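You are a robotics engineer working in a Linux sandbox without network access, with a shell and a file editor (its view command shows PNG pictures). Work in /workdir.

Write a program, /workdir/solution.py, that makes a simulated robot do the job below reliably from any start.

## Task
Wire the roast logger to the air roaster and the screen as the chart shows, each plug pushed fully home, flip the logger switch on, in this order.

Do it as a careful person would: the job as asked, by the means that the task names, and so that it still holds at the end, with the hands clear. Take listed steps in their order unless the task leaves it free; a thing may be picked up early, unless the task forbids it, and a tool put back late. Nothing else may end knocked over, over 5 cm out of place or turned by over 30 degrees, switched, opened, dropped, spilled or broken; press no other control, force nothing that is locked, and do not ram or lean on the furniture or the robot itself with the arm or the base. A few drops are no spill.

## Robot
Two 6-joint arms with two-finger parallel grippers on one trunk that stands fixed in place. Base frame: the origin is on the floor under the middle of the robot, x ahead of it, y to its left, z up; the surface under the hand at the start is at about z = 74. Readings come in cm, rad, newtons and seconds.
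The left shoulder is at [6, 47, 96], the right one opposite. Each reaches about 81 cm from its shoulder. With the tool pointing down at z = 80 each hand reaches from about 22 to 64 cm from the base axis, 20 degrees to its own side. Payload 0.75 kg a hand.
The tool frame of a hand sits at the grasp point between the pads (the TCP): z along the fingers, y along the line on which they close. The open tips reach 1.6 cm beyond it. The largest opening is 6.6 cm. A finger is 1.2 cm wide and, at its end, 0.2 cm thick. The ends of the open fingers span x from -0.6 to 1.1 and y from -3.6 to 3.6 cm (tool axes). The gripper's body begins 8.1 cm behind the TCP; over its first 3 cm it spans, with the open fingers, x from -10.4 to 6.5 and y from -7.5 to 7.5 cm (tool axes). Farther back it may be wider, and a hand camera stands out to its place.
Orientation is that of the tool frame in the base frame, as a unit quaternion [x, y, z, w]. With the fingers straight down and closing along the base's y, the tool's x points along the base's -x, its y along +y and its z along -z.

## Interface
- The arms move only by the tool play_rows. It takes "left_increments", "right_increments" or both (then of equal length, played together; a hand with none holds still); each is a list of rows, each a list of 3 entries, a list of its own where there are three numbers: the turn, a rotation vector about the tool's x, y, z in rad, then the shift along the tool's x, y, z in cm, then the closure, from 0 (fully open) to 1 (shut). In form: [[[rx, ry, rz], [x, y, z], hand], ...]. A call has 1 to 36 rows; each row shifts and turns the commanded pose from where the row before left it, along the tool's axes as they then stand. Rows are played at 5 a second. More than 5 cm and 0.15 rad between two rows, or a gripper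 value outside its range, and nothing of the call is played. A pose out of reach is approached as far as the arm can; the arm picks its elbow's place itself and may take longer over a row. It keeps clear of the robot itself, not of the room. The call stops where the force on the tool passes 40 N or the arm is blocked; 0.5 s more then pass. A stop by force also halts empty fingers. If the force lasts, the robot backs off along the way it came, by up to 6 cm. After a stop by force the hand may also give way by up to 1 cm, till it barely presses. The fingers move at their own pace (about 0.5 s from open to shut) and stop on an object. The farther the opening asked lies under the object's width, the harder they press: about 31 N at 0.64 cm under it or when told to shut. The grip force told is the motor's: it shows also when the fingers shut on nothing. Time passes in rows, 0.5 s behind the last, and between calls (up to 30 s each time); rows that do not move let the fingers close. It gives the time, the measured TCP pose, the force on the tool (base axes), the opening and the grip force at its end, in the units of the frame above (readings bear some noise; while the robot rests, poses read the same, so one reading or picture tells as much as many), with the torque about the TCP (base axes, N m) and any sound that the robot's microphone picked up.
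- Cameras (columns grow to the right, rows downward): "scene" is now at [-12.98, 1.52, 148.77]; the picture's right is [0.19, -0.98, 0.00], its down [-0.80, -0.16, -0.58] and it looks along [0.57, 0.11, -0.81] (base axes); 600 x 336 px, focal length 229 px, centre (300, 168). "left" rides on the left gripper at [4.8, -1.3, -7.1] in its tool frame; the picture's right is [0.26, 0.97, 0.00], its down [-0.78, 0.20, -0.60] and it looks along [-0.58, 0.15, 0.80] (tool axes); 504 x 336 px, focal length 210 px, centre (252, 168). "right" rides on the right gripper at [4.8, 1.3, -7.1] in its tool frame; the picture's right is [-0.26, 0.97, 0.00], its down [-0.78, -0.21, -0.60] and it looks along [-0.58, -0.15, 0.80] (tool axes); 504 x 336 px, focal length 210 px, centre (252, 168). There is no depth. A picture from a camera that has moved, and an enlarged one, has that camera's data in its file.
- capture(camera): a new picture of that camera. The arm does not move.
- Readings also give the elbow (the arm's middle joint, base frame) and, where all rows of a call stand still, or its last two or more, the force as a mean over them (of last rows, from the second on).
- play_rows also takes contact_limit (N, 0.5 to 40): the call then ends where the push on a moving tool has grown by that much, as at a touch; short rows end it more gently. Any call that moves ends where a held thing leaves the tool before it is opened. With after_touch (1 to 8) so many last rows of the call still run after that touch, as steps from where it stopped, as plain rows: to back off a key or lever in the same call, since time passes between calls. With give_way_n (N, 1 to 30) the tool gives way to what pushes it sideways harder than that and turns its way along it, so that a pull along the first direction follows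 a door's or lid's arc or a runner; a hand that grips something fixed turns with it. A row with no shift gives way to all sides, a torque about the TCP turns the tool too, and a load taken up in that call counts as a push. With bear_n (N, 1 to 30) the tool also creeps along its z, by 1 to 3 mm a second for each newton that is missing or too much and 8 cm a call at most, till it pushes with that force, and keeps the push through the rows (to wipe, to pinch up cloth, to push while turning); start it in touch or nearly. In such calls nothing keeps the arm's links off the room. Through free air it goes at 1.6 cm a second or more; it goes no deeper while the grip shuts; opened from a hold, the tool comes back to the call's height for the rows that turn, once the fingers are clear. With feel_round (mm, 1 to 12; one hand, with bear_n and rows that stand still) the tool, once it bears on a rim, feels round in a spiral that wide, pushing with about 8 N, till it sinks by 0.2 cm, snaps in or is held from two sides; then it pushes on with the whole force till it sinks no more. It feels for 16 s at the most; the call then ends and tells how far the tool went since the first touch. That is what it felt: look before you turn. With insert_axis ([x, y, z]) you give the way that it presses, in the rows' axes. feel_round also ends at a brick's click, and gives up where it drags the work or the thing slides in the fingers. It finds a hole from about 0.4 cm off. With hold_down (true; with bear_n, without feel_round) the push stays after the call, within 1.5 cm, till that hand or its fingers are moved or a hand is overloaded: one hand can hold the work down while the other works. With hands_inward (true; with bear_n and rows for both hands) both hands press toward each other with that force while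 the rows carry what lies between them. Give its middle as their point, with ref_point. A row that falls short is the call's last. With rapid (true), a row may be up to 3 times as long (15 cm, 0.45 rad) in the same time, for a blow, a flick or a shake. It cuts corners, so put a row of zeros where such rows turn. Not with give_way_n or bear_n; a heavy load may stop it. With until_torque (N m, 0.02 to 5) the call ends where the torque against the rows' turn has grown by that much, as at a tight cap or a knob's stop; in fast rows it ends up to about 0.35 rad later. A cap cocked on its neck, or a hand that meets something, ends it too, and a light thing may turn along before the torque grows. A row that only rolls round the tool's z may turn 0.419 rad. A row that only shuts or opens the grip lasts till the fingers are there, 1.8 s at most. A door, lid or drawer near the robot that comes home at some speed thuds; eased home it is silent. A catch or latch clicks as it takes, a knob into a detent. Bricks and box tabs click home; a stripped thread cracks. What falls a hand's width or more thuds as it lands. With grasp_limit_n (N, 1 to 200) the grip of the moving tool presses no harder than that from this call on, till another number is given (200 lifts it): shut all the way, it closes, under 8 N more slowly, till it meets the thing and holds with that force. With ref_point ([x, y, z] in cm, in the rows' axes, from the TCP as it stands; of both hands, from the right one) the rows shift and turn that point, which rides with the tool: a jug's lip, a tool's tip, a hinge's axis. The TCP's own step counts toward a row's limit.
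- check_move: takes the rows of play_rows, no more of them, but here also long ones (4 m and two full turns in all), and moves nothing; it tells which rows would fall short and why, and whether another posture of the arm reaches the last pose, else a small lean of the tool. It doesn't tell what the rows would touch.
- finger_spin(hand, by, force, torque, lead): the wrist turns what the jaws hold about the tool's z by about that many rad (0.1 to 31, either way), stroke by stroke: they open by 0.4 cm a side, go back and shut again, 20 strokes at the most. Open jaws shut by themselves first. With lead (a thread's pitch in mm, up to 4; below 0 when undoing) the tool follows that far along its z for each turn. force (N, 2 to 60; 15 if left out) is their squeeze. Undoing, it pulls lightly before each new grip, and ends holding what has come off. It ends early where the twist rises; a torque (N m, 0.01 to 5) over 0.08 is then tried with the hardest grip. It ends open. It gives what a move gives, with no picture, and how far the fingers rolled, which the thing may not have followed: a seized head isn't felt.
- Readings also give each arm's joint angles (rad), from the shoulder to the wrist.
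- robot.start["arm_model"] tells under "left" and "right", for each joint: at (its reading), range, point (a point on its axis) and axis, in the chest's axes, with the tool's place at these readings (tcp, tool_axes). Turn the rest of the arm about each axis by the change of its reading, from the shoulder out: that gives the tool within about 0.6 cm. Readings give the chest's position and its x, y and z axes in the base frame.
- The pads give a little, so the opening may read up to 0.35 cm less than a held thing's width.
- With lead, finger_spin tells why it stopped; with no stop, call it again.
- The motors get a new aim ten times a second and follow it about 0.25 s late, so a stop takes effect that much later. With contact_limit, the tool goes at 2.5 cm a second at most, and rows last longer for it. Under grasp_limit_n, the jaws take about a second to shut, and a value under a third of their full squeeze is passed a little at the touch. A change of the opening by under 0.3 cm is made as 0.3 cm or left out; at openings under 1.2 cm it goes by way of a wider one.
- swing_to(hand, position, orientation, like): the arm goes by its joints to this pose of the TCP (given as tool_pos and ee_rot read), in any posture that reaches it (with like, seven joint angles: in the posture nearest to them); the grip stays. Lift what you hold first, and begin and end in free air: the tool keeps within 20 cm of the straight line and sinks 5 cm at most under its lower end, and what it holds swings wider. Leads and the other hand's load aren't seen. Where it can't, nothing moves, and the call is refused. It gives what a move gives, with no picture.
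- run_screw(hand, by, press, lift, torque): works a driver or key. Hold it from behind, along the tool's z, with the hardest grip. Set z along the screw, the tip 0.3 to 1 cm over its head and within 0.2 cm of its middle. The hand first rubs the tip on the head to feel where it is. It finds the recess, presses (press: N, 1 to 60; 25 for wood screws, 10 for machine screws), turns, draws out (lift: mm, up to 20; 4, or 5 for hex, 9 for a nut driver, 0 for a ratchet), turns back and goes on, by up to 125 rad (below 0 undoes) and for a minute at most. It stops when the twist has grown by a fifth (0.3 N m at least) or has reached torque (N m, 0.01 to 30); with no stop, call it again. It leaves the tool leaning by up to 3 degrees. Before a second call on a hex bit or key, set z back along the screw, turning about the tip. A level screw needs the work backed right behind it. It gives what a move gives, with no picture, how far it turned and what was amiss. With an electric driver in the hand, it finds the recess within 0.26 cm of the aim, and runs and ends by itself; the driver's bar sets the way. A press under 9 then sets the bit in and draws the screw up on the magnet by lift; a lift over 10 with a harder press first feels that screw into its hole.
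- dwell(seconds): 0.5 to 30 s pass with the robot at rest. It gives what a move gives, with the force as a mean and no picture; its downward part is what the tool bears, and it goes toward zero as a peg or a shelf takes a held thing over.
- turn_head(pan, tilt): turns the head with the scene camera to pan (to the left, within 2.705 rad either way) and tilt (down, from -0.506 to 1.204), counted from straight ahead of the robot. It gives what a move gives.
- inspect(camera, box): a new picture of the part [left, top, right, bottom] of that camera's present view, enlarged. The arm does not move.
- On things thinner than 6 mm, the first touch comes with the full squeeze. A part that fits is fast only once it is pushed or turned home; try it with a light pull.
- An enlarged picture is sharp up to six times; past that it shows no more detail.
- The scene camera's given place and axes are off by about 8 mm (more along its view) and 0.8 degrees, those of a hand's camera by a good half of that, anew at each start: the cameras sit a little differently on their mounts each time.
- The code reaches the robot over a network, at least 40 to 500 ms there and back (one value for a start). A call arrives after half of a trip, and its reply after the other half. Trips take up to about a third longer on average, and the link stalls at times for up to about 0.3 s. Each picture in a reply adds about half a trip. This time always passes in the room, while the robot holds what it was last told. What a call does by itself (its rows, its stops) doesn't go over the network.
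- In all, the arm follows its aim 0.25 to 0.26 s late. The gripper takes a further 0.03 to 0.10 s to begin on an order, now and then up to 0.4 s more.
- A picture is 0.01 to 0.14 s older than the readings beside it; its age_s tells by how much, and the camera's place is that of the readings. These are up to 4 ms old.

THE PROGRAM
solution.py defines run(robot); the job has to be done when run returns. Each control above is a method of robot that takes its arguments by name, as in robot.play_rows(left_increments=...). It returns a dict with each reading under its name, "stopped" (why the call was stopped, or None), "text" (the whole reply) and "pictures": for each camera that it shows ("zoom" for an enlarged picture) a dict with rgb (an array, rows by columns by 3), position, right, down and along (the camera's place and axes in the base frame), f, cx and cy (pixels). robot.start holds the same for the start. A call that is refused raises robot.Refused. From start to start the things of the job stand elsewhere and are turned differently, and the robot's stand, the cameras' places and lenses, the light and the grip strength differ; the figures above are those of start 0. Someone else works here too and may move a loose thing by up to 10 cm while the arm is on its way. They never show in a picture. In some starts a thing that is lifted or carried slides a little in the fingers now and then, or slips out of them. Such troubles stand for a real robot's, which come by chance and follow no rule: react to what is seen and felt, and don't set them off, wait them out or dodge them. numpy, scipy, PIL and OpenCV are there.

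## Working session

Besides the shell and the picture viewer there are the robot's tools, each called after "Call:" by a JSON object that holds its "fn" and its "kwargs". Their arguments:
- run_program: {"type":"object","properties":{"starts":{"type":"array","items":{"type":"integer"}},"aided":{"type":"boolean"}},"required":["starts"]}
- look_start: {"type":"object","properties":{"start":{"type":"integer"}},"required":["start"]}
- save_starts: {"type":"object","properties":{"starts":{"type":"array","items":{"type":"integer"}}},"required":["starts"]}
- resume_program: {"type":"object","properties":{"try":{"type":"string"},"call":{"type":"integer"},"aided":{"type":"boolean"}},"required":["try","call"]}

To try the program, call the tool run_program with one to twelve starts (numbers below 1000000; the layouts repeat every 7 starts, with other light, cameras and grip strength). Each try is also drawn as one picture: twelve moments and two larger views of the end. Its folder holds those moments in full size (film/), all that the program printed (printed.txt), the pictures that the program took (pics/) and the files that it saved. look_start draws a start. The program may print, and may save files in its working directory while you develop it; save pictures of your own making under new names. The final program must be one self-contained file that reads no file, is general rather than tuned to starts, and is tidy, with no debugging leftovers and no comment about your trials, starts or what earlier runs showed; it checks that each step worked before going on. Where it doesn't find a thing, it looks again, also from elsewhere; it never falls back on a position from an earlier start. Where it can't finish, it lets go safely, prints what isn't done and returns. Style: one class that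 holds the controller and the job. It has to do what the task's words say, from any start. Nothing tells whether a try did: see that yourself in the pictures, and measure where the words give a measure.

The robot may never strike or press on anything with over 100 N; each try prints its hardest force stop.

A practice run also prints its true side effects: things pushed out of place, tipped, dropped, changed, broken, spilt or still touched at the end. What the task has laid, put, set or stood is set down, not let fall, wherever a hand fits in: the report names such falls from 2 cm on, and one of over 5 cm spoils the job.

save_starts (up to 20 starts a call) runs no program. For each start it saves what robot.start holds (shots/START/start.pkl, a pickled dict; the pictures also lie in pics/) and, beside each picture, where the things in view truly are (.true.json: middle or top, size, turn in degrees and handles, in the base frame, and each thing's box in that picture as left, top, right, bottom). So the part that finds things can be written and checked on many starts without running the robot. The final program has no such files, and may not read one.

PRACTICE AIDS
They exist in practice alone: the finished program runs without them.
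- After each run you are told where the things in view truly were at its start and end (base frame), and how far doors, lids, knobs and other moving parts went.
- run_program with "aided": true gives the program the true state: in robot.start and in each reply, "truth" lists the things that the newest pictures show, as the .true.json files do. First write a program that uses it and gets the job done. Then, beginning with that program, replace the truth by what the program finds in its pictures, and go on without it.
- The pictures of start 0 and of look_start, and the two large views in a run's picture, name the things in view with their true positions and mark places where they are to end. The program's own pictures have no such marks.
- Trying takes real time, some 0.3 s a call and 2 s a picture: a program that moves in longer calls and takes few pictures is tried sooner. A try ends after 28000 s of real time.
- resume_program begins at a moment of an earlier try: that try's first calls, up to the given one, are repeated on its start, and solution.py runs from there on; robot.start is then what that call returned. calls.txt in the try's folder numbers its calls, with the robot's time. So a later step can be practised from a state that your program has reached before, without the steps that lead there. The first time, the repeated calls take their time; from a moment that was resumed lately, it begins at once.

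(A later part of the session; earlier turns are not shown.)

```bash
cd /workdir && cat src/b_arm.py
```

```text
class Wiring:
    """The controller and the job."""

    def __init__(self, robot):
        self.robot = robot
        self.now = robot.start
        self.model = {hand: self.arm_model(hand) for hand in HANDS}
        self.lens = {name: (picture["f"], picture["rgb"].shape[1::-1])
                     for name, picture in robot.start["pictures"].items()}
        self.mount = {hand: inverse(self.read_pose(hand)) @ self.camera_of(robot.start["pictures"][hand])
                      for hand in HANDS}
        self.aim = {hand: self.read_pose(hand) for hand in HANDS}
        self.closure = {hand: 0.0 for hand in HANDS}
        self.parked = set()
        self.heard = ""
        self.held = None
        self.switched_on = False
        self.scene_camera = None
        self.scene_error = np.eye(4)
        self.fronts = []
        self.sockets = []
        self.doubted = []  # sightings of plugs that a closer look did not bear out
        self.seen_close = []  # what that look showed instead

        # What is learnt from the pictures: for each arm the errors of its joints and of its camera's
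        # mount, then the table's height, then for each front its x, y, yaw and its labels' offset.
        arm = [0.02, 0.02, 0.02, 0.05, 0.045, 0.05, 0.35, 0.35, 0.65, 0.007, 0.007, 0.007]
        self.belief = np.r_[np.zeros(24), TABLE_Z]
        self.doubt = np.diag(np.r_[arm, arm, 0.3] ** 2)

    def ask(self, control, **arguments):
        """Call one of the robot's controls, and keep what it heard meanwhile."""
        reply = getattr(self.robot, control)(**arguments)
        self.heard += reply.get("heard", "")
        return reply

    # ------------------------------------------------------------------------------ kinematics

    def arm_model(self, hand):
        given = self.now["arm_model"][hand]
        chest = np.array(self.now["chest position"])
        axes = np.array(given["axis"])[JOINTS]
        tool = pose(given["tcp"] + chest, Rotation.from_matrix(np.transpose(given["tool_axes"])).as_rotvec())
        return Record(at=np.array(given["at"])[JOINTS], limits=np.array(given["range"])[JOINTS], tool=tool,
                      axes=axes / np.linalg.norm(axes, axis=1)[:, None],
                      points=np.array(given["point"])[JOINTS] + chest)

    def forward(self, hand, joints):
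        """The tool's pose at these joint angles, and its Jacobian."""
        model = self.model[hand]
        chain, axes, points = np.eye(4), [], []
        for axis, point, angle in zip(model.axes, model.points, joints - model.at):
            axes.append(chain[:3, :3] @ axis)
            points.append(place(chain, point))
            link = pose(turn=axis * angle)
            link[:3, 3] = point - link[:3, :3] @ point
            chain = chain @ link
        tool = chain @ model.tool
        return tool, np.vstack([np.cross(axes, tool[:3, 3] - points).T, np.transpose(axes)])

    def solve(self, hand, goal):
        """Joint angles that put the tool at a pose with the elbow up, or None."""
        reach = goal[:2, 3] - self.model[hand].points[0, :2]
        bearing = -SIDE[hand] * np.arctan2(reach[1], reach[0])
        spin = wrap(bearing + SIDE[hand] * np.arctan2(-goal[0, 1], goal[1, 1]))
        joints = np.array([bearing, 0.5, 1.6, 0.0, 0.9, spin])
        weight = np.array([1, 1, 1, 20, 20, 20])
        for _ in range(40):
            tool, jacobian = self.forward(hand, joints)
            miss = weight * np.r_[goal[:3, 3] - tool[:3, 3], turn_of(goal @ inverse(tool))]
            if np.linalg.norm(miss) < 0.003:
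                return joints
            slope = weight[:, None] * jacobian
            step = np.linalg.solve(slope.T @ slope + 0.05 * np.eye(6), slope.T @ miss)
            joints = joints + step / max(1, np.abs(step).max() / 0.35)
        return None

    def ease(self, hand, goal):
        """How far the arm stays from its limits and from a straight elbow or wrist; below 0 is too near."""
        joints = self.solve(hand, goal)
        if joints is None:
            return -1.0
        joints = joints - self.errors(hand)[:6]
        limits = self.model[hand].limits
        room = np.minimum(joints - limits[:, 0], limits[:, 1] - joints).min()
        return min(room - 0.03, joints[2] - 0.42, joints[4] - 0.2, 1.4 - abs(joints[3]))

    def errors(self, hand, belief=None):
        first = 12 * HANDS.index(hand)
        return (self.belief if belief is None else belief)[first:first + 12]

    def bend(self, hand, joints, offsets):
        """What takes the tool's pose as read to its true pose."""
        return self.forward(hand, joints + offsets)[0] @ inverse(self.forward(hand, joints)[0])

    def joints(self, hand):
        return np.array(self.now[hand + "_joint angles"])[JOINTS]

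    def read_pose(self, hand):
        return pose(self.now[hand + "_tool_pos"], Rotation.from_quat(self.now[hand + "_ee_rot"]).as_rotvec())

    def tool(self, hand):
        return self.bend(hand, self.joints(hand), self.errors(hand)[:6]) @ self.read_pose(hand)

    def as_read(self, hand, goal):
        """What the readings show when the tool is truly at this pose."""
        joints = self.solve(hand, goal)
        if joints is None:
            raise Trouble(f"the {hand} hand cannot reach {goal[:3, 3].round(1)}")
        return self.bend(hand, joints, -self.errors(hand)[:6]) @ goal

    @property
    def table(self):
        return self.belief[24]

    # ------------------------------------------------------------------------------ motion

    def rows_to(self, hand, start, goal, stride):
        turn = turn_of(inverse(start) @ goal)
        shift = goal[:3, 3] - start[:3, 3]
        count = int(max(1, np.ceil(np.linalg.norm(shift) / stride), np.ceil(np.linalg.norm(turn) / 0.12)))
        rows = []
        for k in range(count):
            axes = (start @ pose(turn=turn * k / count))[:3, :3]
            rows.append([(turn / count).tolist(), (axes.T @ shift / count).tolist(), self.closure[hand]])
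        return rows

    def command(self, hand, aims, stride=3.5):
        """Play straight lines through poses given as the readings count them; tell if all were played."""
        rows, start = [], self.aim[hand]
        for aim in aims:
            rows += self.rows_to(hand, start, aim, stride)
            start = aim
        rows += [[[0, 0, 0], [0, 0, 0], self.closure[hand]]] * 3
        self.parked.discard(hand)
        for first in range(0, len(rows), 36):
            self.now = self.ask("play_rows", **{hand + "_increments": rows[first:first + 36]})
            if self.now["stopped"]:
                self.aim[hand] = self.read_pose(hand)
                return False
        self.aim[hand] = start
        return True

    def travel(self, hand, *goals, stride=3.5):
        """Move through free air to a true pose, by way of those before it that are within reach."""
        way = [goal for goal in goals[:-1] if self.ease(hand, goal) > -0.15]
        aims = [self.as_read(hand, goal) for goal in way + [goals[-1]]]
        for _ in range(2):
            if not self.command(hand, aims, stride):
                self.check_hold()
                raise Trouble(f"the {hand} hand was stopped: {self.now['stopped']}")
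            miss = inverse(self.aim[hand]) @ self.read_pose(hand)
            if np.linalg.norm(miss[:3, 3]) < 2.5 and np.linalg.norm(turn_of(miss)) < 0.12:
                return
            self.note("short", miss=miss[:3, 3], r=turn_of(miss))
            self.aim[hand], aims = self.read_pose(hand), aims[-1:]
        raise Trouble(f"the {hand} hand did not get where it was sent")

    def nudge(self, hand, change, stride=1.0):
        """Move the tool from where it is by a change of pose given in the base frame."""
        here = self.tool(hand)
        start, goal = self.as_read(hand, here), self.as_read(hand, change @ here)
        aim = pose(turn=turn_of(goal @ inverse(start))) @ self.aim[hand]
        aim[:3, 3] = self.aim[hand][:3, 3] + goal[:3, 3] - start[:3, 3]
        return self.command(hand, [aim], stride)

    def bear(self, hand, direction, force, **options):
        """Creep along a direction of the base frame till the tool pushes with a force, then ease off."""
        def rows(shift):
            return {hand + "_increments": [[[0, 0, 0], shift.tolist(), self.closure[hand]]] * 10}

        axis = self.tool(hand)[:3, :3].T @ direction
        self.now = self.ask("play_rows", bear_n=force, insert_axis=axis.tolist(), **rows(0 * axis), **options)
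        if not self.now["stopped"]:  # only a stop sets the arm's aim back to where the tool is
            self.now = self.ask("play_rows", contact_limit=0.5, **rows(0.08 * axis))
            self.note("synced", why=str(self.now["stopped"]))
        self.aim[hand] = self.read_pose(hand)

    def press(self, hand, point, forces, lag):
        """Push with one force after another, all acting at a point.

        The soft joints give way unevenly, so a straight push needs an aim that lies beyond the tool by
        as much as the force bends each joint, and by the lag that friction and weight cause."""
        joints, start = self.joints(hand), self.read_pose(hand)
        jacobian, lever = self.forward(hand, joints)[1], point - self.tool(hand)[:3, 3]
        bends = [lag + jacobian.T @ np.r_[force, np.cross(lever, force)] / STIFFNESS for force in forces]
        self.command(hand, [self.bend(hand, joints, bend) @ start for bend in bends], 0.8)

    def set_opening(self, hand, opening):
        self.closure[hand] = float(1 - opening / FULL_OPENING)
        self.command(hand, [])
        return self.now[hand + "_width"]

    def park(self, hand):
        """Take a hand up and out to its own side, clear of the work and of the head's view."""
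        if hand in self.parked:
            return
        here, rest = self.tool(hand), pointing((28, 44 * SIDE[hand], self.table + 30))
        x, y, z = here[:3, 3]
        clear = shifted(here, (min(0.0, 40 - x), 0.15 * (rest[1, 3] - y), self.table + 16 - z))
        self.travel(hand, *[clear] * bool(z < self.table + 14), rest, stride=4.5)
        self.parked.add(hand)

    # ------------------------------------------------------------------------------ cameras

    @staticmethod
    def camera_of(picture):
        axes = np.column_stack([picture["right"], picture["down"], picture["along"]])
        return pose(picture["position"], Rotation.from_matrix(axes).as_rotvec())

    def true_camera(self, view, belief=None, play=0.0):
        """A hand camera's true pose, under a belief and with some play in the joints."""
        errors = self.errors(view.name, belief)
        bend = self.bend(view.name, view.joints, errors[:6] + play)
        return bend @ view.given @ pose(errors[6:9], errors[9:])

    def camera_in_tool(self, hand, belief=None):
        errors = self.errors(hand, belief)
        return self.mount[hand] @ pose(errors[6:9], errors[9:])

    def look(self, name, target=None, zoom=1.0):
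        """Take a picture, enlarged about a point of the room if one is given."""
        if target is None:
            picture = self.ask("capture", camera=name)["pictures"][name]
        else:
            f, size = self.lens[name]
            camera = self.scene_camera if name == "scene" else self.tool(name) @ self.camera_in_tool(name)
            half = np.round(np.array(size) / (2 * zoom))
            middle = project(Record(camera=camera, f=f, centre=np.array(size) / 2), target)
            middle = np.clip(np.round(middle), half, size - half)
            box = [int(v) for v in np.r_[middle - half, middle + half]]
            picture = self.ask("inspect", camera=name, box=box)["pictures"]["zoom"]
        view = Record(name=name, rgb=np.ascontiguousarray(picture["rgb"], np.uint8), f=picture["f"],
                      centre=np.array([picture["cx"], picture["cy"]]) - 0.5, given=self.camera_of(picture))
        view.hidden = np.zeros(view.rgb.shape[:2], np.uint8)
        view.masks = colour_masks(view.rgb)
        if name == "scene":
            view.camera = self.scene_camera = self.scene_error @ view.given
        else:
            view.joints, view.opening = self.joints(name), self.now[name + "_width"]
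            view.camera = self.true_camera(view)
            for side in (-1, 1):
                paint_hull(view.hidden, project(view, finger_hull(side, view.opening), self.camera_in_tool(name)))
        return view
```

```bash
cd /workdir && cat src/c_survey.py
```

```text
    # ------------------------------------------------------------------------------ the devices

    def find_device_edges(self, view):
        """The lines along which large things meet the table on the robot's side."""
        near, left, scale = 24.0, 52.0, 4
        plan = straighten(view, view.rgb, (near, left, self.table), (0, -1, 0), (1, 0, 0), (2 * left, 46), scale)
        _, saturation, value = hsv(plan)
        wood = np.median(saturation[:20 * scale]), np.median(value[:20 * scale])
        edges = []
        for dark, mask in ((False, (saturation < 0.6 * wood[0]) & (value > 0.7 * wood[1])),
                           (True, value < 0.5 * wood[1])):
            for blob in blobs(opened(~opened(~mask, 1.2 * scale).astype(bool), 3 * scale), 50 * scale ** 2):
                columns = np.nonzero(blob.mask.any(axis=0))[0]
                rows = blob.mask[:, columns].argmax(axis=0)
                on_line = max((np.abs(rows - slope * columns - offset) < 0.5 * scale
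                               for slope in np.arange(-0.4, 0.41, 0.04)
                               for offset in np.percentile(rows - slope * columns, [10])), key=np.sum)
                if on_line.sum() < 7 * scale or not 0 < np.median(rows[on_line]) < 40 * scale:
                    continue
                slope, offset = np.polyfit(columns[on_line], rows[on_line], 1)
                first, last = columns[np.abs(rows - slope * columns - offset) < 2.5 * scale][[0, -1]]
                middle = (first + last) / 2
                position = near + (slope * middle + offset) / scale, left - middle / scale, self.table + SOCKET_HEIGHT
                edges.append(Record(pose=level(position, np.arctan(slope)), width=(last - first) / scale, dark=dark))
        return edges

    def read_front(self, edge):
        """Find the sockets and labels on a front; None if it has no sockets."""
        view = self.look("scene", place(edge.pose, (0, 0, 2)), 6)
        grey, scale = whiteness(view.rgb), 20
        half = edge.width / 2 + 3
        image = front_picture(view, grey, edge.pose, half, 2.5, (2 * half, 5), scale)
        kinds = list(HOLES)
        scores = np.array([similarity(image, blur(socket_template(HOLES[kind], edge.dark, (3.2, 1.8), scale), 1.0))
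                           for kind in kinds])
        scores[:, cv2.dilate(image, disc(scale))[18:-17, 32:-31] - cv2.erode(image, disc(scale))[18:-17, 32:-31] < 30] = 0
        best, found = scores.max(axis=0), []
        while best.max() > 0.55:
            row, column = np.unravel_index(best.argmax(), best.shape)
            kind = scores[:, row, column].argmax()
            u, v, _ = peak(np.where(np.abs(np.arange(best.shape[1]) - column) < 5, scores[kind], 0))
            if not found or abs(1.6 - v / scale - found[0][2]) < 0.6:
                found.append((kinds[kind], half - 1.6 - u / scale, 1.6 - v / scale))
            best[:, max(0, column - 3 * scale):column + 3 * scale] = 0
        if not found:
            return None
        found.sort(key=lambda socket: -socket[1])
        pixels = project(view, place(edge.pose, [(0, y, z) for _, y, z in found]))
        lefts = SOCKET_PITCH * ((len(found) - 1) / 2 - np.arange(len(found)))
        if np.abs(np.diff([y for _, y, _ in found]) + SOCKET_PITCH).max(initial=0) > 0.5:
            return None
        return Record(view=view, dark=edge.dark, kinds=[kind for kind, _, _ in found], lefts=lefts,
                      pixels=pixels, foot=self.trace_foot(view, edge))

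    def trace_foot(self, view, edge):
        """Two pixels, left and right, on the line where a front meets the wood."""
        line = [(0, y, -SOCKET_HEIGHT) for y in np.linspace(0.33, -0.33, 25) * edge.width]
        warmth = view.rgb[..., 0].astype(np.float32) - view.rgb[..., 2]
        pixels, _ = find_edges(warmth, project(view, place(edge.pose, line)), np.tile([0.0, 1.0], (25, 1)), 14, 0)
        slope, offset = theilslopes(pixels[:, 1], pixels[:, 0], method="joint")[:2]
        return np.array([(u, slope * u + offset) for u in pixels[[0, -1], 0]])

    def fit_scene_camera(self, fronts, free_fronts):
        """Correct the head camera by the sockets it sees; free fronts are moved to suit it instead."""
        head = fronts[0].view.given

        def error(x):
            return head @ pose(x[:3], x[3:6]) @ inverse(head)

        def placed(x, k):
            return level(np.r_[x[6 + 3 * k:8 + 3 * k], self.table + SOCKET_HEIGHT], x[8 + 3 * k])

        def residual(x):
            misses = [np.diff(x[8::3]) / 0.005]
            for k, front in enumerate(fronts):
                front.view.camera = error(x) @ front.view.given
                sockets = project(front.view, place(placed(x, k), np.outer(front.lefts, (0, 1, 0))))
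                left, right = (place(inverse(placed(x, k)), on_plane(front.view, pixel, level((0, 0, self.table))))
                               for pixel in front.foot)
                misses += [(sockets - front.pixels).ravel() / 0.25, [(left[0] - right[0]) / 0.07]]
            return np.concatenate(misses)

        mean = np.r_[np.zeros(6), np.ravel([np.r_[front.pose[:2, 3], yaw_of(front.pose)] for front in fronts])]
        spread = np.r_[0.8, 0.8, 1.3, [0.014] * 3, ([10, 10, 0.5] if free_fronts else [0.1, 0.1, 0.005]) * len(fronts)]
        x, _ = fuse(mean, np.diag(spread ** 2), residual)
        self.scene_error = error(x)
        for k, front in enumerate(fronts):
            front.view.camera = self.scene_error @ front.view.given
            if free_fronts:
                front.pose = placed(x, k)

    def learn_front(self, front):
        """Make the sockets of a front, and the marks by which a hand camera will know it."""
        front.marks, grey = [], whiteness(front.view.rgb)
        for kind, left, pixel in zip(front.kinds, front.lefts, front.pixels):
            for offset, radius in HOLES[kind]:
                size = (1.0, 1.0) if radius else (1.9, 1.6)
                template = blur(socket_template([(0, radius)], front.dark, size, FRONT_SCALE), 1.0)
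                front.marks.append(Record(y=left + offset, z=0.0, template=template, label=False))
            upright = front.pose @ pose(turn=(0, np.pi / 2, 0))
            here = level(on_plane(front.view, pixel, upright), yaw_of(front.pose))
            label = front_picture(front.view, grey, here, 2.6, LABEL_RISE + 0.8, (5.2, 1.6))
            ink = np.clip((label - np.median(label)) * (1 if front.dark else -1), 0, None)
            ink[:, :8] = ink[:, -8:] = 0
            columns = np.nonzero(ink.max(axis=0) > 0.5 * ink.max())[0]
            cuts = np.linspace(columns[0], columns[-1], 1 + max(1, round(np.ptp(columns) / 50))).astype(int)
            for first, last in zip(cuts[:-1] - 6, cuts[1:] + 7):
                front.marks.append(Record(y=left + 2.6 - (first + last) / 2 / FRONT_SCALE, z=LABEL_RISE,
                                          template=label[:, first:last].copy(), label=True))
            self.sockets.append(Record(front=front, kind=kind, left=left, pixel=pixel, word=word_shape(ink),
                                       colour=None, way=None, done=False, ajar=None, passed=False, tries=0))

    def find_devices(self):
        for pan, tilt in ((0, 0.78), (0.1, 0.7), (-0.1, 0.88)):
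            self.now = self.robot.turn_head(pan=pan, tilt=tilt)
            fronts = [self.read_front(edge) for edge in self.find_device_edges(self.look("scene"))]
            fronts = [front for front in fronts if front]
            if sorted(kind for front in fronts for kind in front.kinds) == sorted(2 * list(LEADS.values())):
                break
        else:
            raise Trouble("the ten sockets were not found")
        row = level((0, 0, self.table + SOCKET_HEIGHT))
        for front in fronts:
            front.pose = level(np.mean([on_plane(front.view, pixel, row) for pixel in front.pixels], axis=0))
        self.fit_scene_camera(fronts, True)
        self.fronts = fronts
        known = len(self.belief)
        shared = np.kron(np.ones((len(fronts),) * 2), np.diag([2.0, 1.5, 0.014, 0.02]) ** 2)
        self.doubt = np.pad(self.doubt, (0, 4 * len(fronts)))
        self.doubt[known:, known:] = shared + np.diag(np.tile([0.6, 0.4, 0.008, 0.02], len(fronts)) ** 2)
        for front in fronts:
            front.first = len(self.belief)
            self.belief = np.r_[self.belief, front.pose[:2, 3], yaw_of(front.pose), 0]
            self.learn_front(front)

    def front_pose(self, front, belief=None):
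        belief = self.belief if belief is None else belief
        x, y, yaw = belief[front.first:front.first + 3]
        return level((x, y, belief[24] + SOCKET_HEIGHT), yaw)

    def socket_pose(self, socket):
        return self.front_pose(socket.front) @ pose((0, socket.left, 0))

    # ------------------------------------------------------------------------------ the chart

    @staticmethod
    def find_chart_lines(rgb):
        """Both ends of each coloured line on the chart, by colour; empty if they are not all seen."""
        _, saturation, value = hsv(rgb)
        paper = blur((saturation < 0.3) & (value > 130), 5)
        found = []
        for colour, hue in HUES.items():
            tint = (np.abs((hsv(rgb)[0] - hue + 90) % 180 - 90) < (7 if hue < 40 else 25)) & (value > 70)
            for blob in blobs(tint & (saturation > (0.4 if hue < 40 else 0.2)), 30):
                left, _, width, height = blob.box
                if width > max(20, 2.5 * height) and paper[blob.mask].mean() > 0.3:
                    rows, columns = np.nonzero(blob.mask)
                    line = np.polyfit(columns, rows, 1)
                    ends = np.array([[u, np.polyval(line, u)] for u in (left, left + width - 1)])
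                    found.append((colour, ends))
        for _, ends in found:
            length = np.linalg.norm(ends[1] - ends[0])
            lines = {colour: other for colour, other in found
                     if (np.abs(other - ends) < (0.3 * length, 1.5 * length)).all()}
            if len(lines) == len(HUES):
                return lines
        return {}

    def read_chart_rows(self, view):
        """The two words that the chart joins by each lead; empty if it cannot be read."""
        lines = self.find_chart_lines(view.rgb)
        if not lines:
            return {}
        order = sorted(lines, key=lambda colour: lines[colour][:, 1].mean())
        heights = np.array([lines[colour][:, 1].mean() for colour in order])
        steps = np.r_[0, np.cumsum(np.round(np.diff(heights) / np.diff(heights).min()))]
        corners = np.array([[(u, 150 + 70 * step) for u in (220, 470)] for step in steps], np.float32)
        warp, _ = cv2.findHomography(np.concatenate([lines[colour] for colour in order]), corners.reshape(-1, 2))
        sheet = cv2.warpPerspective(view.rgb.max(axis=2), warp, (690, 560), flags=cv2.INTER_CUBIC)
        ink = np.clip(cv2.dilate(blur(sheet, 2), disc(41)) - sheet, 0, None)
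        rows = {colour: int(150 + 70 * step) for colour, step in zip(order, steps)}
        free = [150 + 70 * step for step in range(-1, 5) if step not in steps]
        rows["black"] = max(free, key=lambda row: np.percentile(ink[row - 5:row + 6, 250:440].max(axis=0), 10))
        bold = cv2.morphologyEx(ink, cv2.MORPH_OPEN, np.ones((4, 4))) > 0.4 * np.percentile(ink, 99)
        ink = ink * cv2.dilate(bold.astype(np.uint8), disc(7))
        return {colour: [word_shape(ink[row - 8:row + 24, left:left + 172]) for left in (35, 483)]
                for colour, row in rows.items()}

    def read_chart(self):
        """Give each socket the colour of the lead that the chart shows in it."""
        depth = np.mean([front.pose[0, 3] for front in self.fronts]) + 25
        for left, zoom in ((0, 2.2), (35, 2.2), (-35, 2.2), (0, 3.5), (20, 3.5), (-20, 3.5)):
            view = self.look("scene", (depth, left, self.table + 18), zoom)
            lines = self.find_chart_lines(view.rgb)
            if not lines:
                continue
            ends = np.concatenate(list(lines.values()))
            middle = on_plane(view, (ends.min(axis=0) + ends.max(axis=0)) / 2, pose((depth, 0, 0), (0, np.pi / 2, 0)))
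            rows = self.read_chart_rows(self.look("scene", middle, min(6, zoom * 145 / np.ptp(ends[:, 0]))))
            words = [(colour, word) for colour, pair in rows.items() for word in pair]
            if not words:
                continue
            likeness = np.array([[word_likeness(word, socket.word) if socket.kind == LEADS[colour] else -9
                                  for socket in self.sockets] for colour, word in words])
            picked = linear_sum_assignment(-likeness)
            self.note("chart", likeness=likeness, words=words)
            if likeness[picked].min() > 0.4:
                for i, j in zip(*picked):
                    self.sockets[j].colour = words[i][0]
                return
        raise Trouble("the chart could not be read")

    # ------------------------------------------------------------------------------ calibration

    def calibrate_mount(self, hand):
        """Learn how the camera sits on the hand from the outline of the open fingers."""
        views = []
        for y in (30, 22):
            self.travel(hand, pointing((33, y * SIDE[hand], self.table + 16)))
            views.append(self.look(hand, place(self.tool(hand), (0, 0, 0.6)), 1.7))
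        view = views[-1]
        bright = np.max([straighten(other, other.rgb.max(axis=2), *self.pixel_plane(view, other))
                         for other in views], axis=0).astype(np.float32)
        outlines = [finger_outline(side, view.opening) for side in (-1, 1)]
        active = 12 * HANDS.index(hand) + np.arange(6, 12)

        def seen(belief, outline):
            return project(view, outline, self.camera_in_tool(hand, belief))

        light = np.clip((bright - 65) / 25, -1, 1)
        reach, tips = int(view.f / 6), []
        for outline in outlines:
            corners = seen(self.belief, outline)
            drawing = np.ones(bright.shape, np.float32)
            cv2.fillPoly(drawing, [np.round(corners).astype(np.int32)], -1)
            u, v = np.round(corners[2]).astype(int)
            template = drawing[v - 20:v + 50, u - 35:u + 35]
            area = np.pad(light, reach)[v - 20:v + 50 + 2 * reach, u - 35:u + 35 + 2 * reach]
            tips.append(corners[2] + peak(similarity(area, template))[:2] - reach)
        belief, _ = fuse(self.belief, self.doubt,
                         lambda x: (seen(x, [outline[2] for outline in outlines]) - tips).ravel(), active)

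        def samples(belief):
            points, normals = [], []
            for side, outline in zip((-1, 1), outlines):
                corners = seen(belief, outline)
                for k, count in ((0, 12), (1, 5), (3, 10)):
                    along = corners[k + 1] - corners[k]
                    points += [corners[k] + t * along for t in np.linspace(0.15, 0.85, count)]
                    normals += [side * np.array([along[1], -along[0]]) / np.linalg.norm(along)] * count
            return np.array(points), np.array(normals)

        for reach in (10, 6, 3, 2):
            points, normals = samples(belief)
            edges, found = find_edges(bright, points, normals, reach, 4)

            def residual(x):
                return ((samples(x)[0] - edges) * normals).sum(axis=1)[found] / 0.8

            belief, doubt = fuse(self.belief, self.doubt, residual, active)
        self.note("mount", hand=hand, good=(np.abs(residual(belief)) < 1).sum(), errors=self.errors(hand, belief))
        if (np.abs(residual(belief)) < 1).sum() < 0.7 * len(points):
            return False
        self.belief, self.doubt = belief, doubt
        return True

    @staticmethod
    def pixel_plane(view, other):
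        """Arguments by which straighten() lays another enlargement by the same camera over a view."""
        corner = place(other.camera, np.append(-0.5 - view.centre, view.f))
        return corner, other.camera[:3, 0], other.camera[:3, 1], view.rgb.shape[1::-1], 1

    def mark_points(self, front, marks, belief):
        rise = belief[front.first + 3]
        return np.array([(0, mark.y, mark.z + rise * mark.label) for mark in marks])

    def search_front(self, view, front, wide):
        """Where the front seems to be in a hand camera's picture, found from all its marks together."""
        scale, start = (8, self.front_pose(front)) if wide else (20, self.front_pose(front))
        reach = 5.5 if wide else 1.0
        half = front.lefts[0] + 3
        sign = 1 if front.dark else -1

        def ink(image):
            size = disc(0.8 * scale)
            raised = cv2.morphologyEx(sign * image, cv2.MORPH_TOPHAT, size)
            return blur(raised, 0.15 * scale if wide else 0.08 * scale)

        template = ink(front_picture(front.view, whiteness(front.view.rgb), front.pose, half, 3.1, (2 * half, 4.2), scale))
        grey = blur(whiteness(view.rgb), max(0.5, 0.4 * view.f / 18 / scale))
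        free = 1 - cv2.dilate(view.hidden, disc(9)).astype(np.float32)
        free[[0, -1]] = free[:, [0, -1]] = 0
        pivot = on_plane(view, np.array(view.rgb.shape[1::-1]) / 2, start @ pose(turn=(0, np.pi / 2, 0)))
        ray = (pivot - view.camera[:3, 3]) / np.linalg.norm(pivot - view.camera[:3, 3])
        guesses = product(np.arange(-6, 6.1, 1.0), np.radians([-6, -3, 0, 3, 6]), np.radians([-5, 0, 5]))
        best = (-np.inf, start)
        for depth, roll, yaw in guesses if wide else [(0, 0, 0)]:
            guess = pose(pivot + depth * ray, (roll, 0, yaw)) @ pose(-pivot) @ start
            window = guess, half + reach, 3.1 + reach, (2 * (half + reach), 4.2 + 2 * reach), scale
            shown = front_picture(view, free, *window)
            seen = ink(front_picture(view, grey, *window)) * shown
            match = cv2.matchTemplate(seen, template, cv2.TM_CCORR)
            power = (cv2.matchTemplate(seen ** 2, np.ones_like(template), cv2.TM_CCORR) + 10 * scale ** 2)
            share = cv2.matchTemplate(shown, template ** 2, cv2.TM_CCORR) + 0.15 * (template ** 2).sum()
            u, v, score = peak(match / np.sqrt(power * share))
            if score > best[0]:
                best = score, guess @ pose((0, reach - u / scale, reach - v / scale))
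        return best[1]

    def match_marks(self, view, front, guess, reach):
        """The marks that are found near where a guess of the front's pose puts them, and their pixels."""
        distance = np.linalg.norm(view.camera[:3, 3] - guess[:3, 3])
        grey = blur(whiteness(view.rgb), max(0.4, 0.3 * view.f / min(distance, 16) / FRONT_SCALE))
        limit = np.array(view.rgb.shape[1::-1]) - 1
        margin = int(reach * FRONT_SCALE)
        marks, pixels = [], []
        for mark in front.marks:
            height, width = np.array(mark.template.shape) / FRONT_SCALE
            rim = [(0, mark.y + a * width * 0.4, mark.z + b * height * 0.4) for a in (-1, 0, 1) for b in (-1, 0, 1)]
            rim = np.round(project(view, place(guess, rim))).astype(int)
            if (rim < 0).any() or (rim > limit).any() or view.hidden[rim[:, 1], rim[:, 0]].any():
                continue
            edge = margin / FRONT_SCALE
            area = front_picture(view, grey, guess, mark.y + width / 2 + edge, mark.z + height / 2 + edge,
                                 (width + 2 * edge, height + 2 * edge))
            u, v, score = peak(similarity(area, mark.template))
            if score > 0.6:
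                marks.append(mark)
                pixels.append(project(view, place(guess, (0, mark.y + edge - u / FRONT_SCALE,
                                                          mark.z + edge - v / FRONT_SCALE))))
        return marks, np.array(pixels)

    def register(self, view, front, wide=False, learn=True, least=3):
        """Set a hand camera's true pose by the marks on a front, and learn from it; tell if it worked."""
        known = len(self.belief)
        play = np.array([0.0008, 0.0008, 0.0008, 0.002, 0.002, 0.002]) * (1 if learn else 4)
        mean, cov = np.r_[self.belief, np.zeros(6)], np.pad(self.doubt, (0, 6))
        cov[known:, known:] = np.diag(play ** 2)
        active = np.r_[12 * HANDS.index(view.name) + np.arange(12), 24, front.first + np.arange(4), known + np.arange(6)]
        start, guess = view.camera, self.search_front(view, front, wide)
        for reach in (0.45, 0.3, 0.15) if wide else (0.25, 0.12):
            marks, pixels = self.match_marks(view, front, guess, reach)
            if len(marks) < least:
                view.camera = start
                return False
            distance = np.linalg.norm(place(guess, self.mark_points(front, marks, mean)) - view.camera[:3, 3], axis=1)
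            spread = np.array([0.03 if mark.label else 0.012 for mark in marks]) * view.f / distance

            def residual(x):
                points = place(self.front_pose(front, x), self.mark_points(front, marks, x))
                seen = project(view, points, self.true_camera(view, x, x[known:]))
                return ((seen - pixels) / spread[:, None]).ravel()

            x, after = fuse(mean, cov, residual, active)
            view.camera = self.true_camera(view, x, x[known:])
            guess = self.front_pose(front, x)
        good = (np.abs(residual(x)).reshape(-1, 2).max(axis=1) < 2.5).sum()
        surprise = (x - mean) @ np.linalg.solve(cov, x - mean)
        self.note("register", view=view, pixels=pixels, good=good, surprise=surprise, play=x[known:] / play)
        if good < max(least, 0.7 * len(marks)) or surprise > 45:
            view.camera = start
            return False
        if learn:
            self.belief, self.doubt = x[:known], after[:known, :known]
        else:
            view.camera = self.front_pose(front) @ inverse(guess) @ view.camera
        return True

    def calibrate_arm(self, hand):
        """Learn an arm's joint errors and the places of the fronts from views of the sockets."""
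        if not (self.calibrate_mount(hand) or self.calibrate_mount(hand)):
            raise Trouble(f"the {hand} camera does not show the fingers")
        near = [socket for socket in self.sockets
                if self.ease(hand, self.socket_pose(socket) @ pointing((-4, 0, 1), 0, LEAN)) > 0]
        rich = max(self.fronts, key=lambda front: sum(socket.front is front for socket in near))
        middle = np.mean([socket.left for socket in near if socket.front is rich])
        for back, left in ((13, 0), (11, 3), (15, -3), (10, 0)):
            spot = self.front_pose(rich) @ pose((0, middle + left, 0))
            self.travel(hand, spot @ pointing((-back, 0, 6), 0, LEAN))
            if self.register(self.look(hand, place(spot, (0, 0, 1)), 1.6), rich, wide=True, least=7):
                break
        else:
            raise Trouble(f"the {hand} camera does not show the sockets")
        stances = [((-7, 0, 7), 0.0, 0.2), ((-8, 2, 2.5), -0.3, 0.5), ((-8, -2, 3.5), 0.3, 0.42)]
        for front in sorted(self.fronts, key=lambda front: front is not rich):
            lefts = [socket.left for socket in near if socket.front is front]
            seen = 0
            for k, left in enumerate(np.linspace(lefts[0], lefts[-1], 3) if lefts else []):
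                spot = self.front_pose(front) @ pose((0, left, 0))
                for position, yaw, lean in stances[k:] + stances[:k]:
                    if self.ease(hand, spot @ pointing(position, yaw, lean)) > 0:
                        break
                self.travel(hand, spot @ pointing(position, yaw, lean))
                view = self.look(hand, place(spot, (0, 0, 1)), 2.2)
                seen += self.register(view, front) or self.register(view, front, wide=True)
            if lefts and not seen:
                raise Trouble(f"the {hand} camera does not show all the sockets")
        self.park(hand)

    def survey(self):
        for hand in HANDS:
            self.park(hand)
        self.find_devices()
        self.read_chart()
        for hand in HANDS:
            self.calibrate_arm(hand)
        for front in self.fronts:
            front.pose = self.front_pose(front)
        self.fit_scene_camera(self.fronts, False)
```

```bash
cd /workdir && cat src/d_plugs.py src/e_take.py
```

```text
    # ------------------------------------------------------------------------------ the plugs

    def outline_edges(self, view, colour, plug, reach, gloss):
        """Points of a plug's outline that are in sight, their normals in the picture, the edges found
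        within reach of them and whether each was found."""
        shape = PLUGS[LEADS[colour]]
        eye = place(inverse(plug), view.camera[:3, 3])
        points, along, outward, sleeve = plug_outline(shape, eye, gloss)
        pixels, ahead, outside = (project(view, place(plug, points + step)) for step in (0, 0.05 * along, 0.05 * outward))
        normals = (ahead - pixels)[:, ::-1] * (1, -1)
        normals *= np.sign(((pixels - outside) * normals).sum(axis=1, keepdims=True))
        normals /= np.linalg.norm(normals, axis=1, keepdims=True)
        body, _, cord = (project(view, place(plug, part)) for part in plug_parts(shape))
        covered = np.where(sleeve, covers(body, pixels), covers(cord, pixels))
        hidden = view.hidden | cv2.dilate(np.uint8(other_cords(view, colour)), disc(5))
        free = ~covered & (ndimage.map_coordinates(hidden, pixels.T[::-1], order=0, cval=1) == 0)
        edges, found = np.zeros_like(pixels), np.zeros(len(pixels), bool)
        for part, shade in ((~sleeve, colour), (sleeve, "black")):
            edges[part], found[part] = find_edges(tint(view.rgb, shade), pixels[part], normals[part],
                                                  max(1.5, reach * view.f / np.linalg.norm(eye)), 0.03)
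        return points[free], normals[free], centre_edges(view.rgb, edges, normals)[free], found[free]

    def fit_plug(self, view, colour, guess, spread, reaches):
        """A plug's pose fitted to its outline, with the share of the outline that agrees.

        The spread tells how far the guess may be off, along and about the axes of the body's middle."""
        middle = pose((-PLUGS[LEADS[colour]].body[0] / 2, 0, 0))
        blurred = max(0.4, 0.015 * view.f / np.linalg.norm(guess[:3, 3] - view.camera[:3, 3]))

        def moved(x):
            return guess @ middle @ pose(x[:3], x[3:]) @ inverse(middle)

        def fit(gloss):
            x = np.zeros(6)
            for reach in reaches:
                points, normals, edges, found = self.outline_edges(view, colour, moved(x), reach, gloss)
                if found.sum() < 6:
                    return Record(colour=colour, pose=guess, share=0.0)

                def residual(x):
                    misses = ((project(view, place(moved(x), points)) - edges) * normals).sum(axis=1)
                    return misses[found] / (blurred * max(1, reach / 0.15))

                x, _ = fuse(np.zeros(6), np.diag(np.square(spread) / 4), residual)
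            return Record(colour=colour, pose=moved(x), share=(np.abs(residual(x)) < 2).sum() / max(len(points), 25))

        plug = max(map(fit, PLUGS[LEADS[colour]].gloss), key=lambda plug: plug.share)
        plug.merit = plug.share + cover(view, colour, plug.pose)
        return plug

    def fit_held_plug(self, view, colour, guess):
        """The pose of a plug between the fingers, where it may have slid or tipped."""
        plug = self.fit_plug(view, colour, guess, (0.3, 0.15, 0.2, 0.04, 0.15, 0.06), (0.2, 0.1, 0.06))
        if plug.merit > 1.6:
            return plug
        shifts = np.linspace(-0.9, 0.9, 7)
        guesses = [max((guess @ pose((x - 1.5, 0, z), (0, pitch, 0)) @ pose((1.5, 0, 0)) for x, z in product(shifts, shifts[1:-1])),
                       key=lambda other: cover(view, colour, other)) for pitch in np.linspace(-0.6, 0.6, 7)]
        other = max((self.fit_plug(view, colour, other, (0.4, 0.1, 0.3, 0.04, 0.2, 0.04), (0.25, 0.12, 0.06))
                     for other in guesses), key=lambda plug: plug.merit)
        return other if other.merit > plug.merit + 0.15 else plug

    def fit_loose_plug(self, view, colour, guess, reaches):
        """The pose of a plug on the table; its stiff cord may hold it tilted or on an edge."""
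        length, width, height = PLUGS[LEADS[colour]].body
        plug = self.fit_plug(view, colour, guess, (0.4, 0.4, 0.2, 0.03, 0.03, 0.2), reaches)
        middle = place(guess, (-length / 2, 0, 0))
        ray = view.camera[:3, 3] - middle
        for roll, pitch in ((0, 0.3), (0.5, 0), (-0.5, 0), (0, -0.2), (0.5, 0.25), (-0.5, 0.25)):
            if plug.share > 0.9:
                break
            rise = (length * np.sin(abs(pitch)) + width * np.sin(abs(roll)) + height * np.cos(roll)) / 2 - 0.1
            tilted = (level(middle + ray * (self.table + rise - middle[2]) / ray[2], yaw_of(guess))
                      @ pose(turn=(0, pitch, 0)) @ pose((length / 2, 0, 0), (roll, 0, 0)))
            other = self.fit_plug(view, colour, tilted, (0.4, 0.4, 0.2, 0.3, 0.15, 0.2), reaches)
            plug = other if other.merit > plug.merit + 0.1 else plug
        return plug

    def laid_flat(self, plug):
        """The pose that a loose plug would have if it lay flat."""
        length, _, height = shape_of(plug).body
        x, y, z = middle_of(plug)
        flat = self.table + height / 2
        return level((x, y, np.clip(z, flat - 0.1, flat + 0.15)), yaw_of(plug.pose)) @ pose((length / 2, 0, 0))

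    def match_plug(self, view, colour, masks, spot):
        """The best poses near a spot, with scores, for a plug that lies flat, by masks of its colour and of black."""
        shape, scale, half, reach = PLUGS[LEADS[colour]], 8, 4.5, 1.25
        corner = spot - (half + reach, half + reach, 0)
        own, black = (straighten(view, mask, corner, (1, 0, 0), (0, 1, 0), [2 * (half + reach)] * 2, scale,
                                 cv2.BORDER_CONSTANT) for mask in masks)
        eye, matches = view.camera[:3, 3] - spot, []
        for yaw in np.radians(np.arange(0, 360, 10)):
            plug = level((0, 0, 0), yaw) @ pose((shape.body[0] / 2, 0, 0))
            body, sleeve, cord = areas = np.zeros((3, int(2 * half * scale), int(2 * half * scale)), np.uint8)
            for area, part in zip(areas, plug_parts(shape)):
                rays = place(plug, part) - eye
                paint_hull(area, ((eye - rays * eye[2] / rays[:, 2:])[:, :2] + half) * scale - 0.5)
            body = cv2.erode(body, disc(3))
            ring = cv2.dilate(body, disc(scale + 2)) > (cv2.dilate(body, disc(3)) | cord)
            sleeve, body = sleeve > body, body > sleeve
            u, v, score = peak(np.pad(
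                cv2.matchTemplate(own, np.float32(body / body.sum() - ring / ring.sum()), cv2.TM_CCORR)
                + cv2.matchTemplate(black, np.float32(0.3 * sleeve / (sleeve.sum() + 1)), cv2.TM_CCORR), 1, "edge"))
            matches.append((score, shifted(plug, spot + ((u - 1) / scale - reach, (v - 1) / scale - reach, 0))))
        matches.sort(key=lambda match: -match[0])
        best = matches[0]
        reverse = next(match for match in matches if match[1][:3, 0] @ best[1][:3, 0] < -0.7)
        return [match for match in (best, reverse) if match[0] > max(0.6, best[0] - 0.15)]

    def find_plugs(self, view, colour, middle, size):
        """The plugs of a colour that lie on the table within a rectangle."""
        shape, scale = PLUGS[LEADS[colour]], 8
        corner = np.r_[np.asarray(middle[:2]) - np.array(size) / 2, self.table + shape.body[2] / 2]
        detail = view.f / np.linalg.norm(view.camera[:3, 3] - np.r_[middle[:2], self.table])
        unknown = cv2.dilate(np.uint8(other_cords(view, colour)), disc(3)) > 0
        masks = [np.float32(view.masks[shade] * (view.hidden == 0)) for shade in (colour, "black")]
        masks = [np.where(unknown, blur(mask * ~unknown, 0.3 * detail) / (blur(~unknown, 0.3 * detail) + 0.02), mask)
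                 for mask in masks]
        plan = straighten(view, masks[0], corner - (3, 3, 0), (1, 0, 0), (0, 1, 0), np.add(size, 6), scale)
        plan = blur(plan, 0.15 * scale) > 0.45
        if colour == "black":
            plan = plan > cv2.dilate(opened(plan, 3.2 * scale), disc(scale))
        plan = plan[3 * scale:-3 * scale, 3 * scale:-3 * scale]
        plan[:, max(0, int((self.row_of_fronts - 0.7 - corner[0]) * scale)):] = 0
        shown = straighten(view, np.ones_like(view.hidden), corner, (1, 0, 0), (0, 1, 0), size, scale, cv2.BORDER_CONSTANT)
        bulk, plugs = blur(opened(plan * shown, 0.9 * scale), 0.6 * scale), []
        for _ in range(12):
            row, column = np.unravel_index(bulk.argmax(), bulk.shape)
            if bulk[row, column] < 0.5:
                break
            cv2.circle(bulk, (int(column), int(row)), 2 * scale, 0, -1)
            for score, guess in self.match_plug(view, colour, masks, corner + (column / scale, row / scale, 0)):
                plug = self.fit_loose_plug(view, colour, guess, (0.35, 0.2, 0.1))
                plug.score = score + plug.share
                plugs.append(plug)
        return distinct([plug for plug in plugs if plug.score > 1.3])

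    @property
    def row_of_fronts(self):
        return min(self.belief[front.first] for front in self.fronts)

    def survey_plugs(self, colours):
        """The loose plugs of these colours, as the head camera shows them."""
        for hand in HANDS:
            self.park(hand)
        plugs = []
        for y in (34, 0, -34):
            view = self.look("scene", (self.row_of_fronts - 15, y, self.table), 3.5)
            self.note("survey", view=view)
            for colour in colours:
                plugs += self.find_plugs(view, colour, (self.row_of_fronts - 17, y), (34, 44))
        return distinct(plugs)

    def search_plugs(self, colours):
        """The loose plugs of these colours, as the hand cameras show them from above the table."""
        plugs = []
        for hand in HANDS:
            self.closure[hand] = 0.0
            for back, out in ((12, 44), (12, 30), (12, 16), (12, 3), (24, 8), (24, 24), (24, 40)):
                spot = np.array([self.row_of_fronts - back, SIDE[hand] * out, self.table])
                above = pointing(spot + (0, 0, 13), 0, 0.3)
                if self.ease(hand, above) > 0:
                    self.travel(hand, above)
                    view = self.look(hand, spot, 1.4)
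                    plugs += [plug for colour in colours for plug in self.find_plugs(view, colour, spot, (26, 22))]
            self.park(hand)
        return distinct(plugs)

    # ------------------------------------------------------------------------------ taking a plug

    def comfort(self, hand, tool):
        """How easily an arm brings the tool to a pose and draws it back; below 0 it cannot."""
        points = place(tool, gripper_hull())
        room = np.where(points[:, 2] < self.table + CASE_HEIGHT + 0.5, 0.0, np.where(points[:, 1] > 0, 6.0, 5.0))
        if (points[:, 0] > self.row_of_fronts + room).any():
            return -1.0
        return min(self.ease(hand, tool), self.ease(hand, tool @ pose((0, 0, -7))))

    def direct_way(self, plug, socket):
        """The hand and grip that suit best to take a plug and put it in a socket, and the plug's pose there.

        A jack is round, so it may go in rolled toward the hand's own side, which lengthens the reach."""
        ways = [Record(hand=hand, grip=grip_on(plug, LEAN + more), roll=pose(turn=(-SIDE[hand] * roll, 0, 0)),
                       cost=0.3 * abs(more) + 0.05 * roll)
                for hand in HANDS for more in (0.0, 0.13, -0.13, 0.24, -0.24)
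                for roll in ((0.0, 0.4, 0.7) if socket.kind == "jack" else (0.0,))]
        for way in ways:
            way.ease = self.comfort(way.hand, self.socket_pose(socket) @ way.roll @ way.grip)
            if way.ease > 0:
                way.ease = min(way.ease, self.comfort(way.hand, self.laid_flat(plug) @ way.grip))
        return max(ways, key=lambda way: min(way.ease, 0.18) - way.cost * (way.ease > 0) + (way.ease > 0))

    def descend(self, hand, tool, *backs):
        """Go by steps along the fingers' direction toward a pose of the tool."""
        for back in backs:
            if not self.nudge(hand, tool @ pose((0, 0, -back)) @ inverse(self.tool(hand))):
                raise Trouble(f"the {hand} hand was stopped on its way down")

    def take(self, hand, plug, grip, clearance):
        """Grip a plug that lies on the table, steering by the hand's camera, and lift it.

        The fingers go down shut and open just above the plug, so that no cord gets between them, and
        the plug is drawn back before it rises, so that its nose does not hook a cord."""
        self.closure[hand] = 0.95
        self.travel(hand, *(self.laid_flat(plug) @ grip @ pose((0, 0, -back)) for back in (13, 8)))
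        view = self.look(hand, middle_of(plug), 2)
        near = self.find_plugs(view, plug.colour, middle_of(plug), (9, 9))
        self.note("hover", view=view, plugs=near)
        if not any(alike(plug, other) for other in near):
            self.doubted.append(plug)
            self.seen_close = [other for other in near if apart(plug, other) < 2]
            raise Trouble(f"the {plug.colour} plug is not where it was seen")
        plug = next(other for other in near if alike(plug, other))
        self.descend(hand, self.laid_flat(plug) @ grip, 3.5, 1.8)
        self.set_opening(hand, shape_of(plug).body[1] + 2 * clearance)
        view = self.look(hand, middle_of(plug), 3)
        closer = self.fit_loose_plug(view, plug.colour, self.laid_flat(plug), (0.3, 0.15, 0.08))
        self.note("near", view=view, plugs=[closer], share=closer.share, p=closer.pose[:3, 3], r=Rotation.from_matrix(closer.pose[:3, :3]).as_euler("ZYX"))
        plug = closer if closer.share > 0.45 else plug
        self.descend(hand, self.laid_flat(plug) @ grip, 0.8, 0)
        self.note("miss", d=(inverse(self.laid_flat(plug) @ grip) @ self.tool(hand))[:3, 3])
        self.doubted, self.seen_close = [], []
        self.shut_on(hand, plug, grip, self.laid_flat(plug))
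        here, back = self.tool(hand), -self.laid_flat(plug)[:3, 0]
        way = [shifted(here, back * far + (0, 0, up)) for far, up in ((1, 1), (3.5, 1.8), (3.5, 6.5))]
        if self.comfort(hand, way[1]) < 0:
            way = [here @ pose((0, 0, -2.5)), shifted(here, (0, 0, 6.5))]
        self.travel(hand, *way[:-1], shifted(way[-1], (min(0.0, self.row_of_fronts - 10 - way[-1][0, 3]), 0, 0)), stride=2.0)
        self.note("lifted", f=np.array(self.now[hand + "_force"]), width=self.now[hand + "_width"])
        if self.now[hand + "_force"][2] < -13:
            raise Trouble(f"the {plug.colour} plug is caught on a cord")

    def shut_on(self, hand, plug, grip, rest):
        """Close the fingers on a plug, which sets it square between them; rest is where it may be laid down."""
        width = self.set_opening(hand, 0)
        self.note("shut", width=width)
        if abs(width + 0.1 - shape_of(plug).body[1]) > 0.15:
            raise Trouble(f"the fingers did not close on the {plug.colour} plug alone")
        seat = inverse(self.tool(hand)) @ plug.pose
        across = np.array([0, np.sign(seat[1, 1]), 0])
        along = seat[:3, 0] * (1, 0, 1) / np.hypot(seat[0, 0], seat[2, 0])
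        seat[:3] = np.column_stack([along, across, np.cross(along, across), seat[:3, 3] * (1, 0, 1)])
        self.held = Record(hand=hand, colour=plug.colour, grip=grip, rest=rest, seat=seat, seen=False, sure=False)

    def check_hold(self):
        if self.held and self.now[self.held.hand + "_width"] < 0.8:
            colour, self.held = self.held.colour, None
            raise Trouble(f"the {colour} plug slipped out of the fingers")

    def measure_hold(self):
        """See how the plug sits in the fingers, since it may slide there; gives the picture."""
        self.check_hold()
        held = self.held
        view = self.look(held.hand, place(self.tool(held.hand) @ held.seat, (-0.3, 0, 0)), 2.3)
        guess = view.camera @ inverse(self.camera_in_tool(held.hand)) @ held.seat
        plug = self.fit_held_plug(view, held.colour, guess)
        # The distance from the camera shows only in the outline's size, so small changes of it are not trusted.
        shift = plug.pose[:3, 3] - guess[:3, 3]
        ray = guess[:3, 3] - view.camera[:3, 3]
        along = shift @ ray / np.linalg.norm(ray)
        across = np.sqrt(max(0.0, shift @ shift - along ** 2))
        change = inverse(guess) @ plug.pose
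        slid = across > 0.08 or abs(along) > 0.35 or np.linalg.norm(turn_of(change)) > 0.07
        self.note("hold", view=view, plugs=[plug], share=plug.share, merit=plug.merit, along=along, across=across, r=turn_of(change), slid=slid)
        clear = plug.share > 0.75 or plug.merit > 1.1
        held.sure = clear or (plug.share > 0.55 and not slid)
        if clear and (slid or not held.seen):
            held.seat, held.seen = held.seat @ change, True
        return view

    def let_go(self, hand):
        """Open a little, and draw the fingers back and up."""
        self.set_opening(hand, min(FULL_OPENING, self.now[hand + "_width"] + 1.0))
        self.held = None
        here = self.tool(hand)
        self.command(hand, [self.as_read(hand, shifted(here, shift)) for shift in ((-0.5, 0, 2.5), (-2, 0, 7))], 1.5)

    def lay_down(self, spot):
        """Lay the held plug on the table at a pose."""
        hand, tool = self.held.hand, spot @ self.held.grip
        self.travel(hand, *(shifted(tool, (-back, 0, up)) for back, up in ((2, 6.5), (0, 2))), stride=2.5)
        for up in (0.7, 0.1):
            self.nudge(hand, shifted(tool, (0, 0, up)) @ inverse(self.tool(hand)))
        self.let_go(hand)

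    def free_spots(self, plug, yaws):
        """Poses in the middle of the table at which a plug may be laid, the freest of cords first."""
        shape, scale, near, right = shape_of(plug), 5, self.row_of_fronts - 30, -30
        view = self.look("scene", (self.row_of_fronts - 15, 0, self.table), 3.5)
        value = view.rgb.max(axis=2)
        taken = np.float32(np.any([*view.masks.values(), value < 0.62 * np.median(value)], axis=0))
        plan = straighten(view, taken, (near, right, self.table + 0.3), (1, 0, 0), (0, 1, 0), (30, 60), scale)
        room = ndimage.distance_transform_edt(blur(plan, 1) < 0.3) / scale
        length, width = shape.body[:2]
        outline = [(x, 0, 0) for x in (1.2, -length - 1.2)]
        outline += [(x, side * width / 2, 0) for x in np.linspace(0, -length, 4) for side in (-1, 0, 1)]
        outline += [(-length / 2, side * (width / 2 + 0.7), 0) for side in (-1, 1)]
        spots = []
        for back, y, yaw in product(np.arange(7, 21), np.arange(-14, 15), yaws):
            spot = level((self.row_of_fronts - back, y, self.table + shape.body[2] / 2), yaw)
            columns, rows = ((place(spot, outline)[:, :2] - (near, right)) * scale).astype(int).T
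            spots.append((min(room[rows, columns].min(), 2.0) - 0.04 * abs(y) - 0.04 * abs(back - 12) - 0.3 * abs(yaw), spot))
        return [spot for _, spot in sorted(spots, key=lambda spot: -spot[0])]

    def pass_on(self, plug, socket, clearance):
        """Lay a plug where the hand that serves its socket can take it, or at least nearer to that."""
        ways = [Record(hand=hand, grip=grip_on(plug, lean, turn), cost=abs(lean - LEAN) * 0.1 + 0.03 * turn)
                for hand in HANDS for lean in (LEAN, 0.2, 0.0) for turn in (0.0, np.pi)]
        for way in ways:
            way.ease = self.comfort(way.hand, self.laid_flat(plug) @ way.grip)
        ways = sorted((way for way in ways if way.ease > 0), key=lambda way: way.cost - min(way.ease, 0.15))
        side = np.sign(yaw_of(plug.pose))
        for yaws, ready in (((0.0, 0.35, -0.35), True), ((side * np.pi / 2,), False)):
            spots = self.free_spots(plug, yaws)[:120]
            for way, spot in product(ways, spots):
                if self.comfort(way.hand, spot @ way.grip) > 0.08 and abs(yaw_of(spot @ way.grip @ pointing((0, 0, 0)))) < 1.7:
                    if not ready or self.direct_way(Record(colour=plug.colour, pose=spot), socket).ease > 0.07:
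                        self.note("pass", hand=way.hand, spot=spot[:3, 3], yaw=yaw_of(spot))
                        self.take(way.hand, plug, way.grip, clearance)
                        self.lay_down(spot)
                        return
        raise Trouble(f"no hand can take the {plug.colour} plug where it lies")
```

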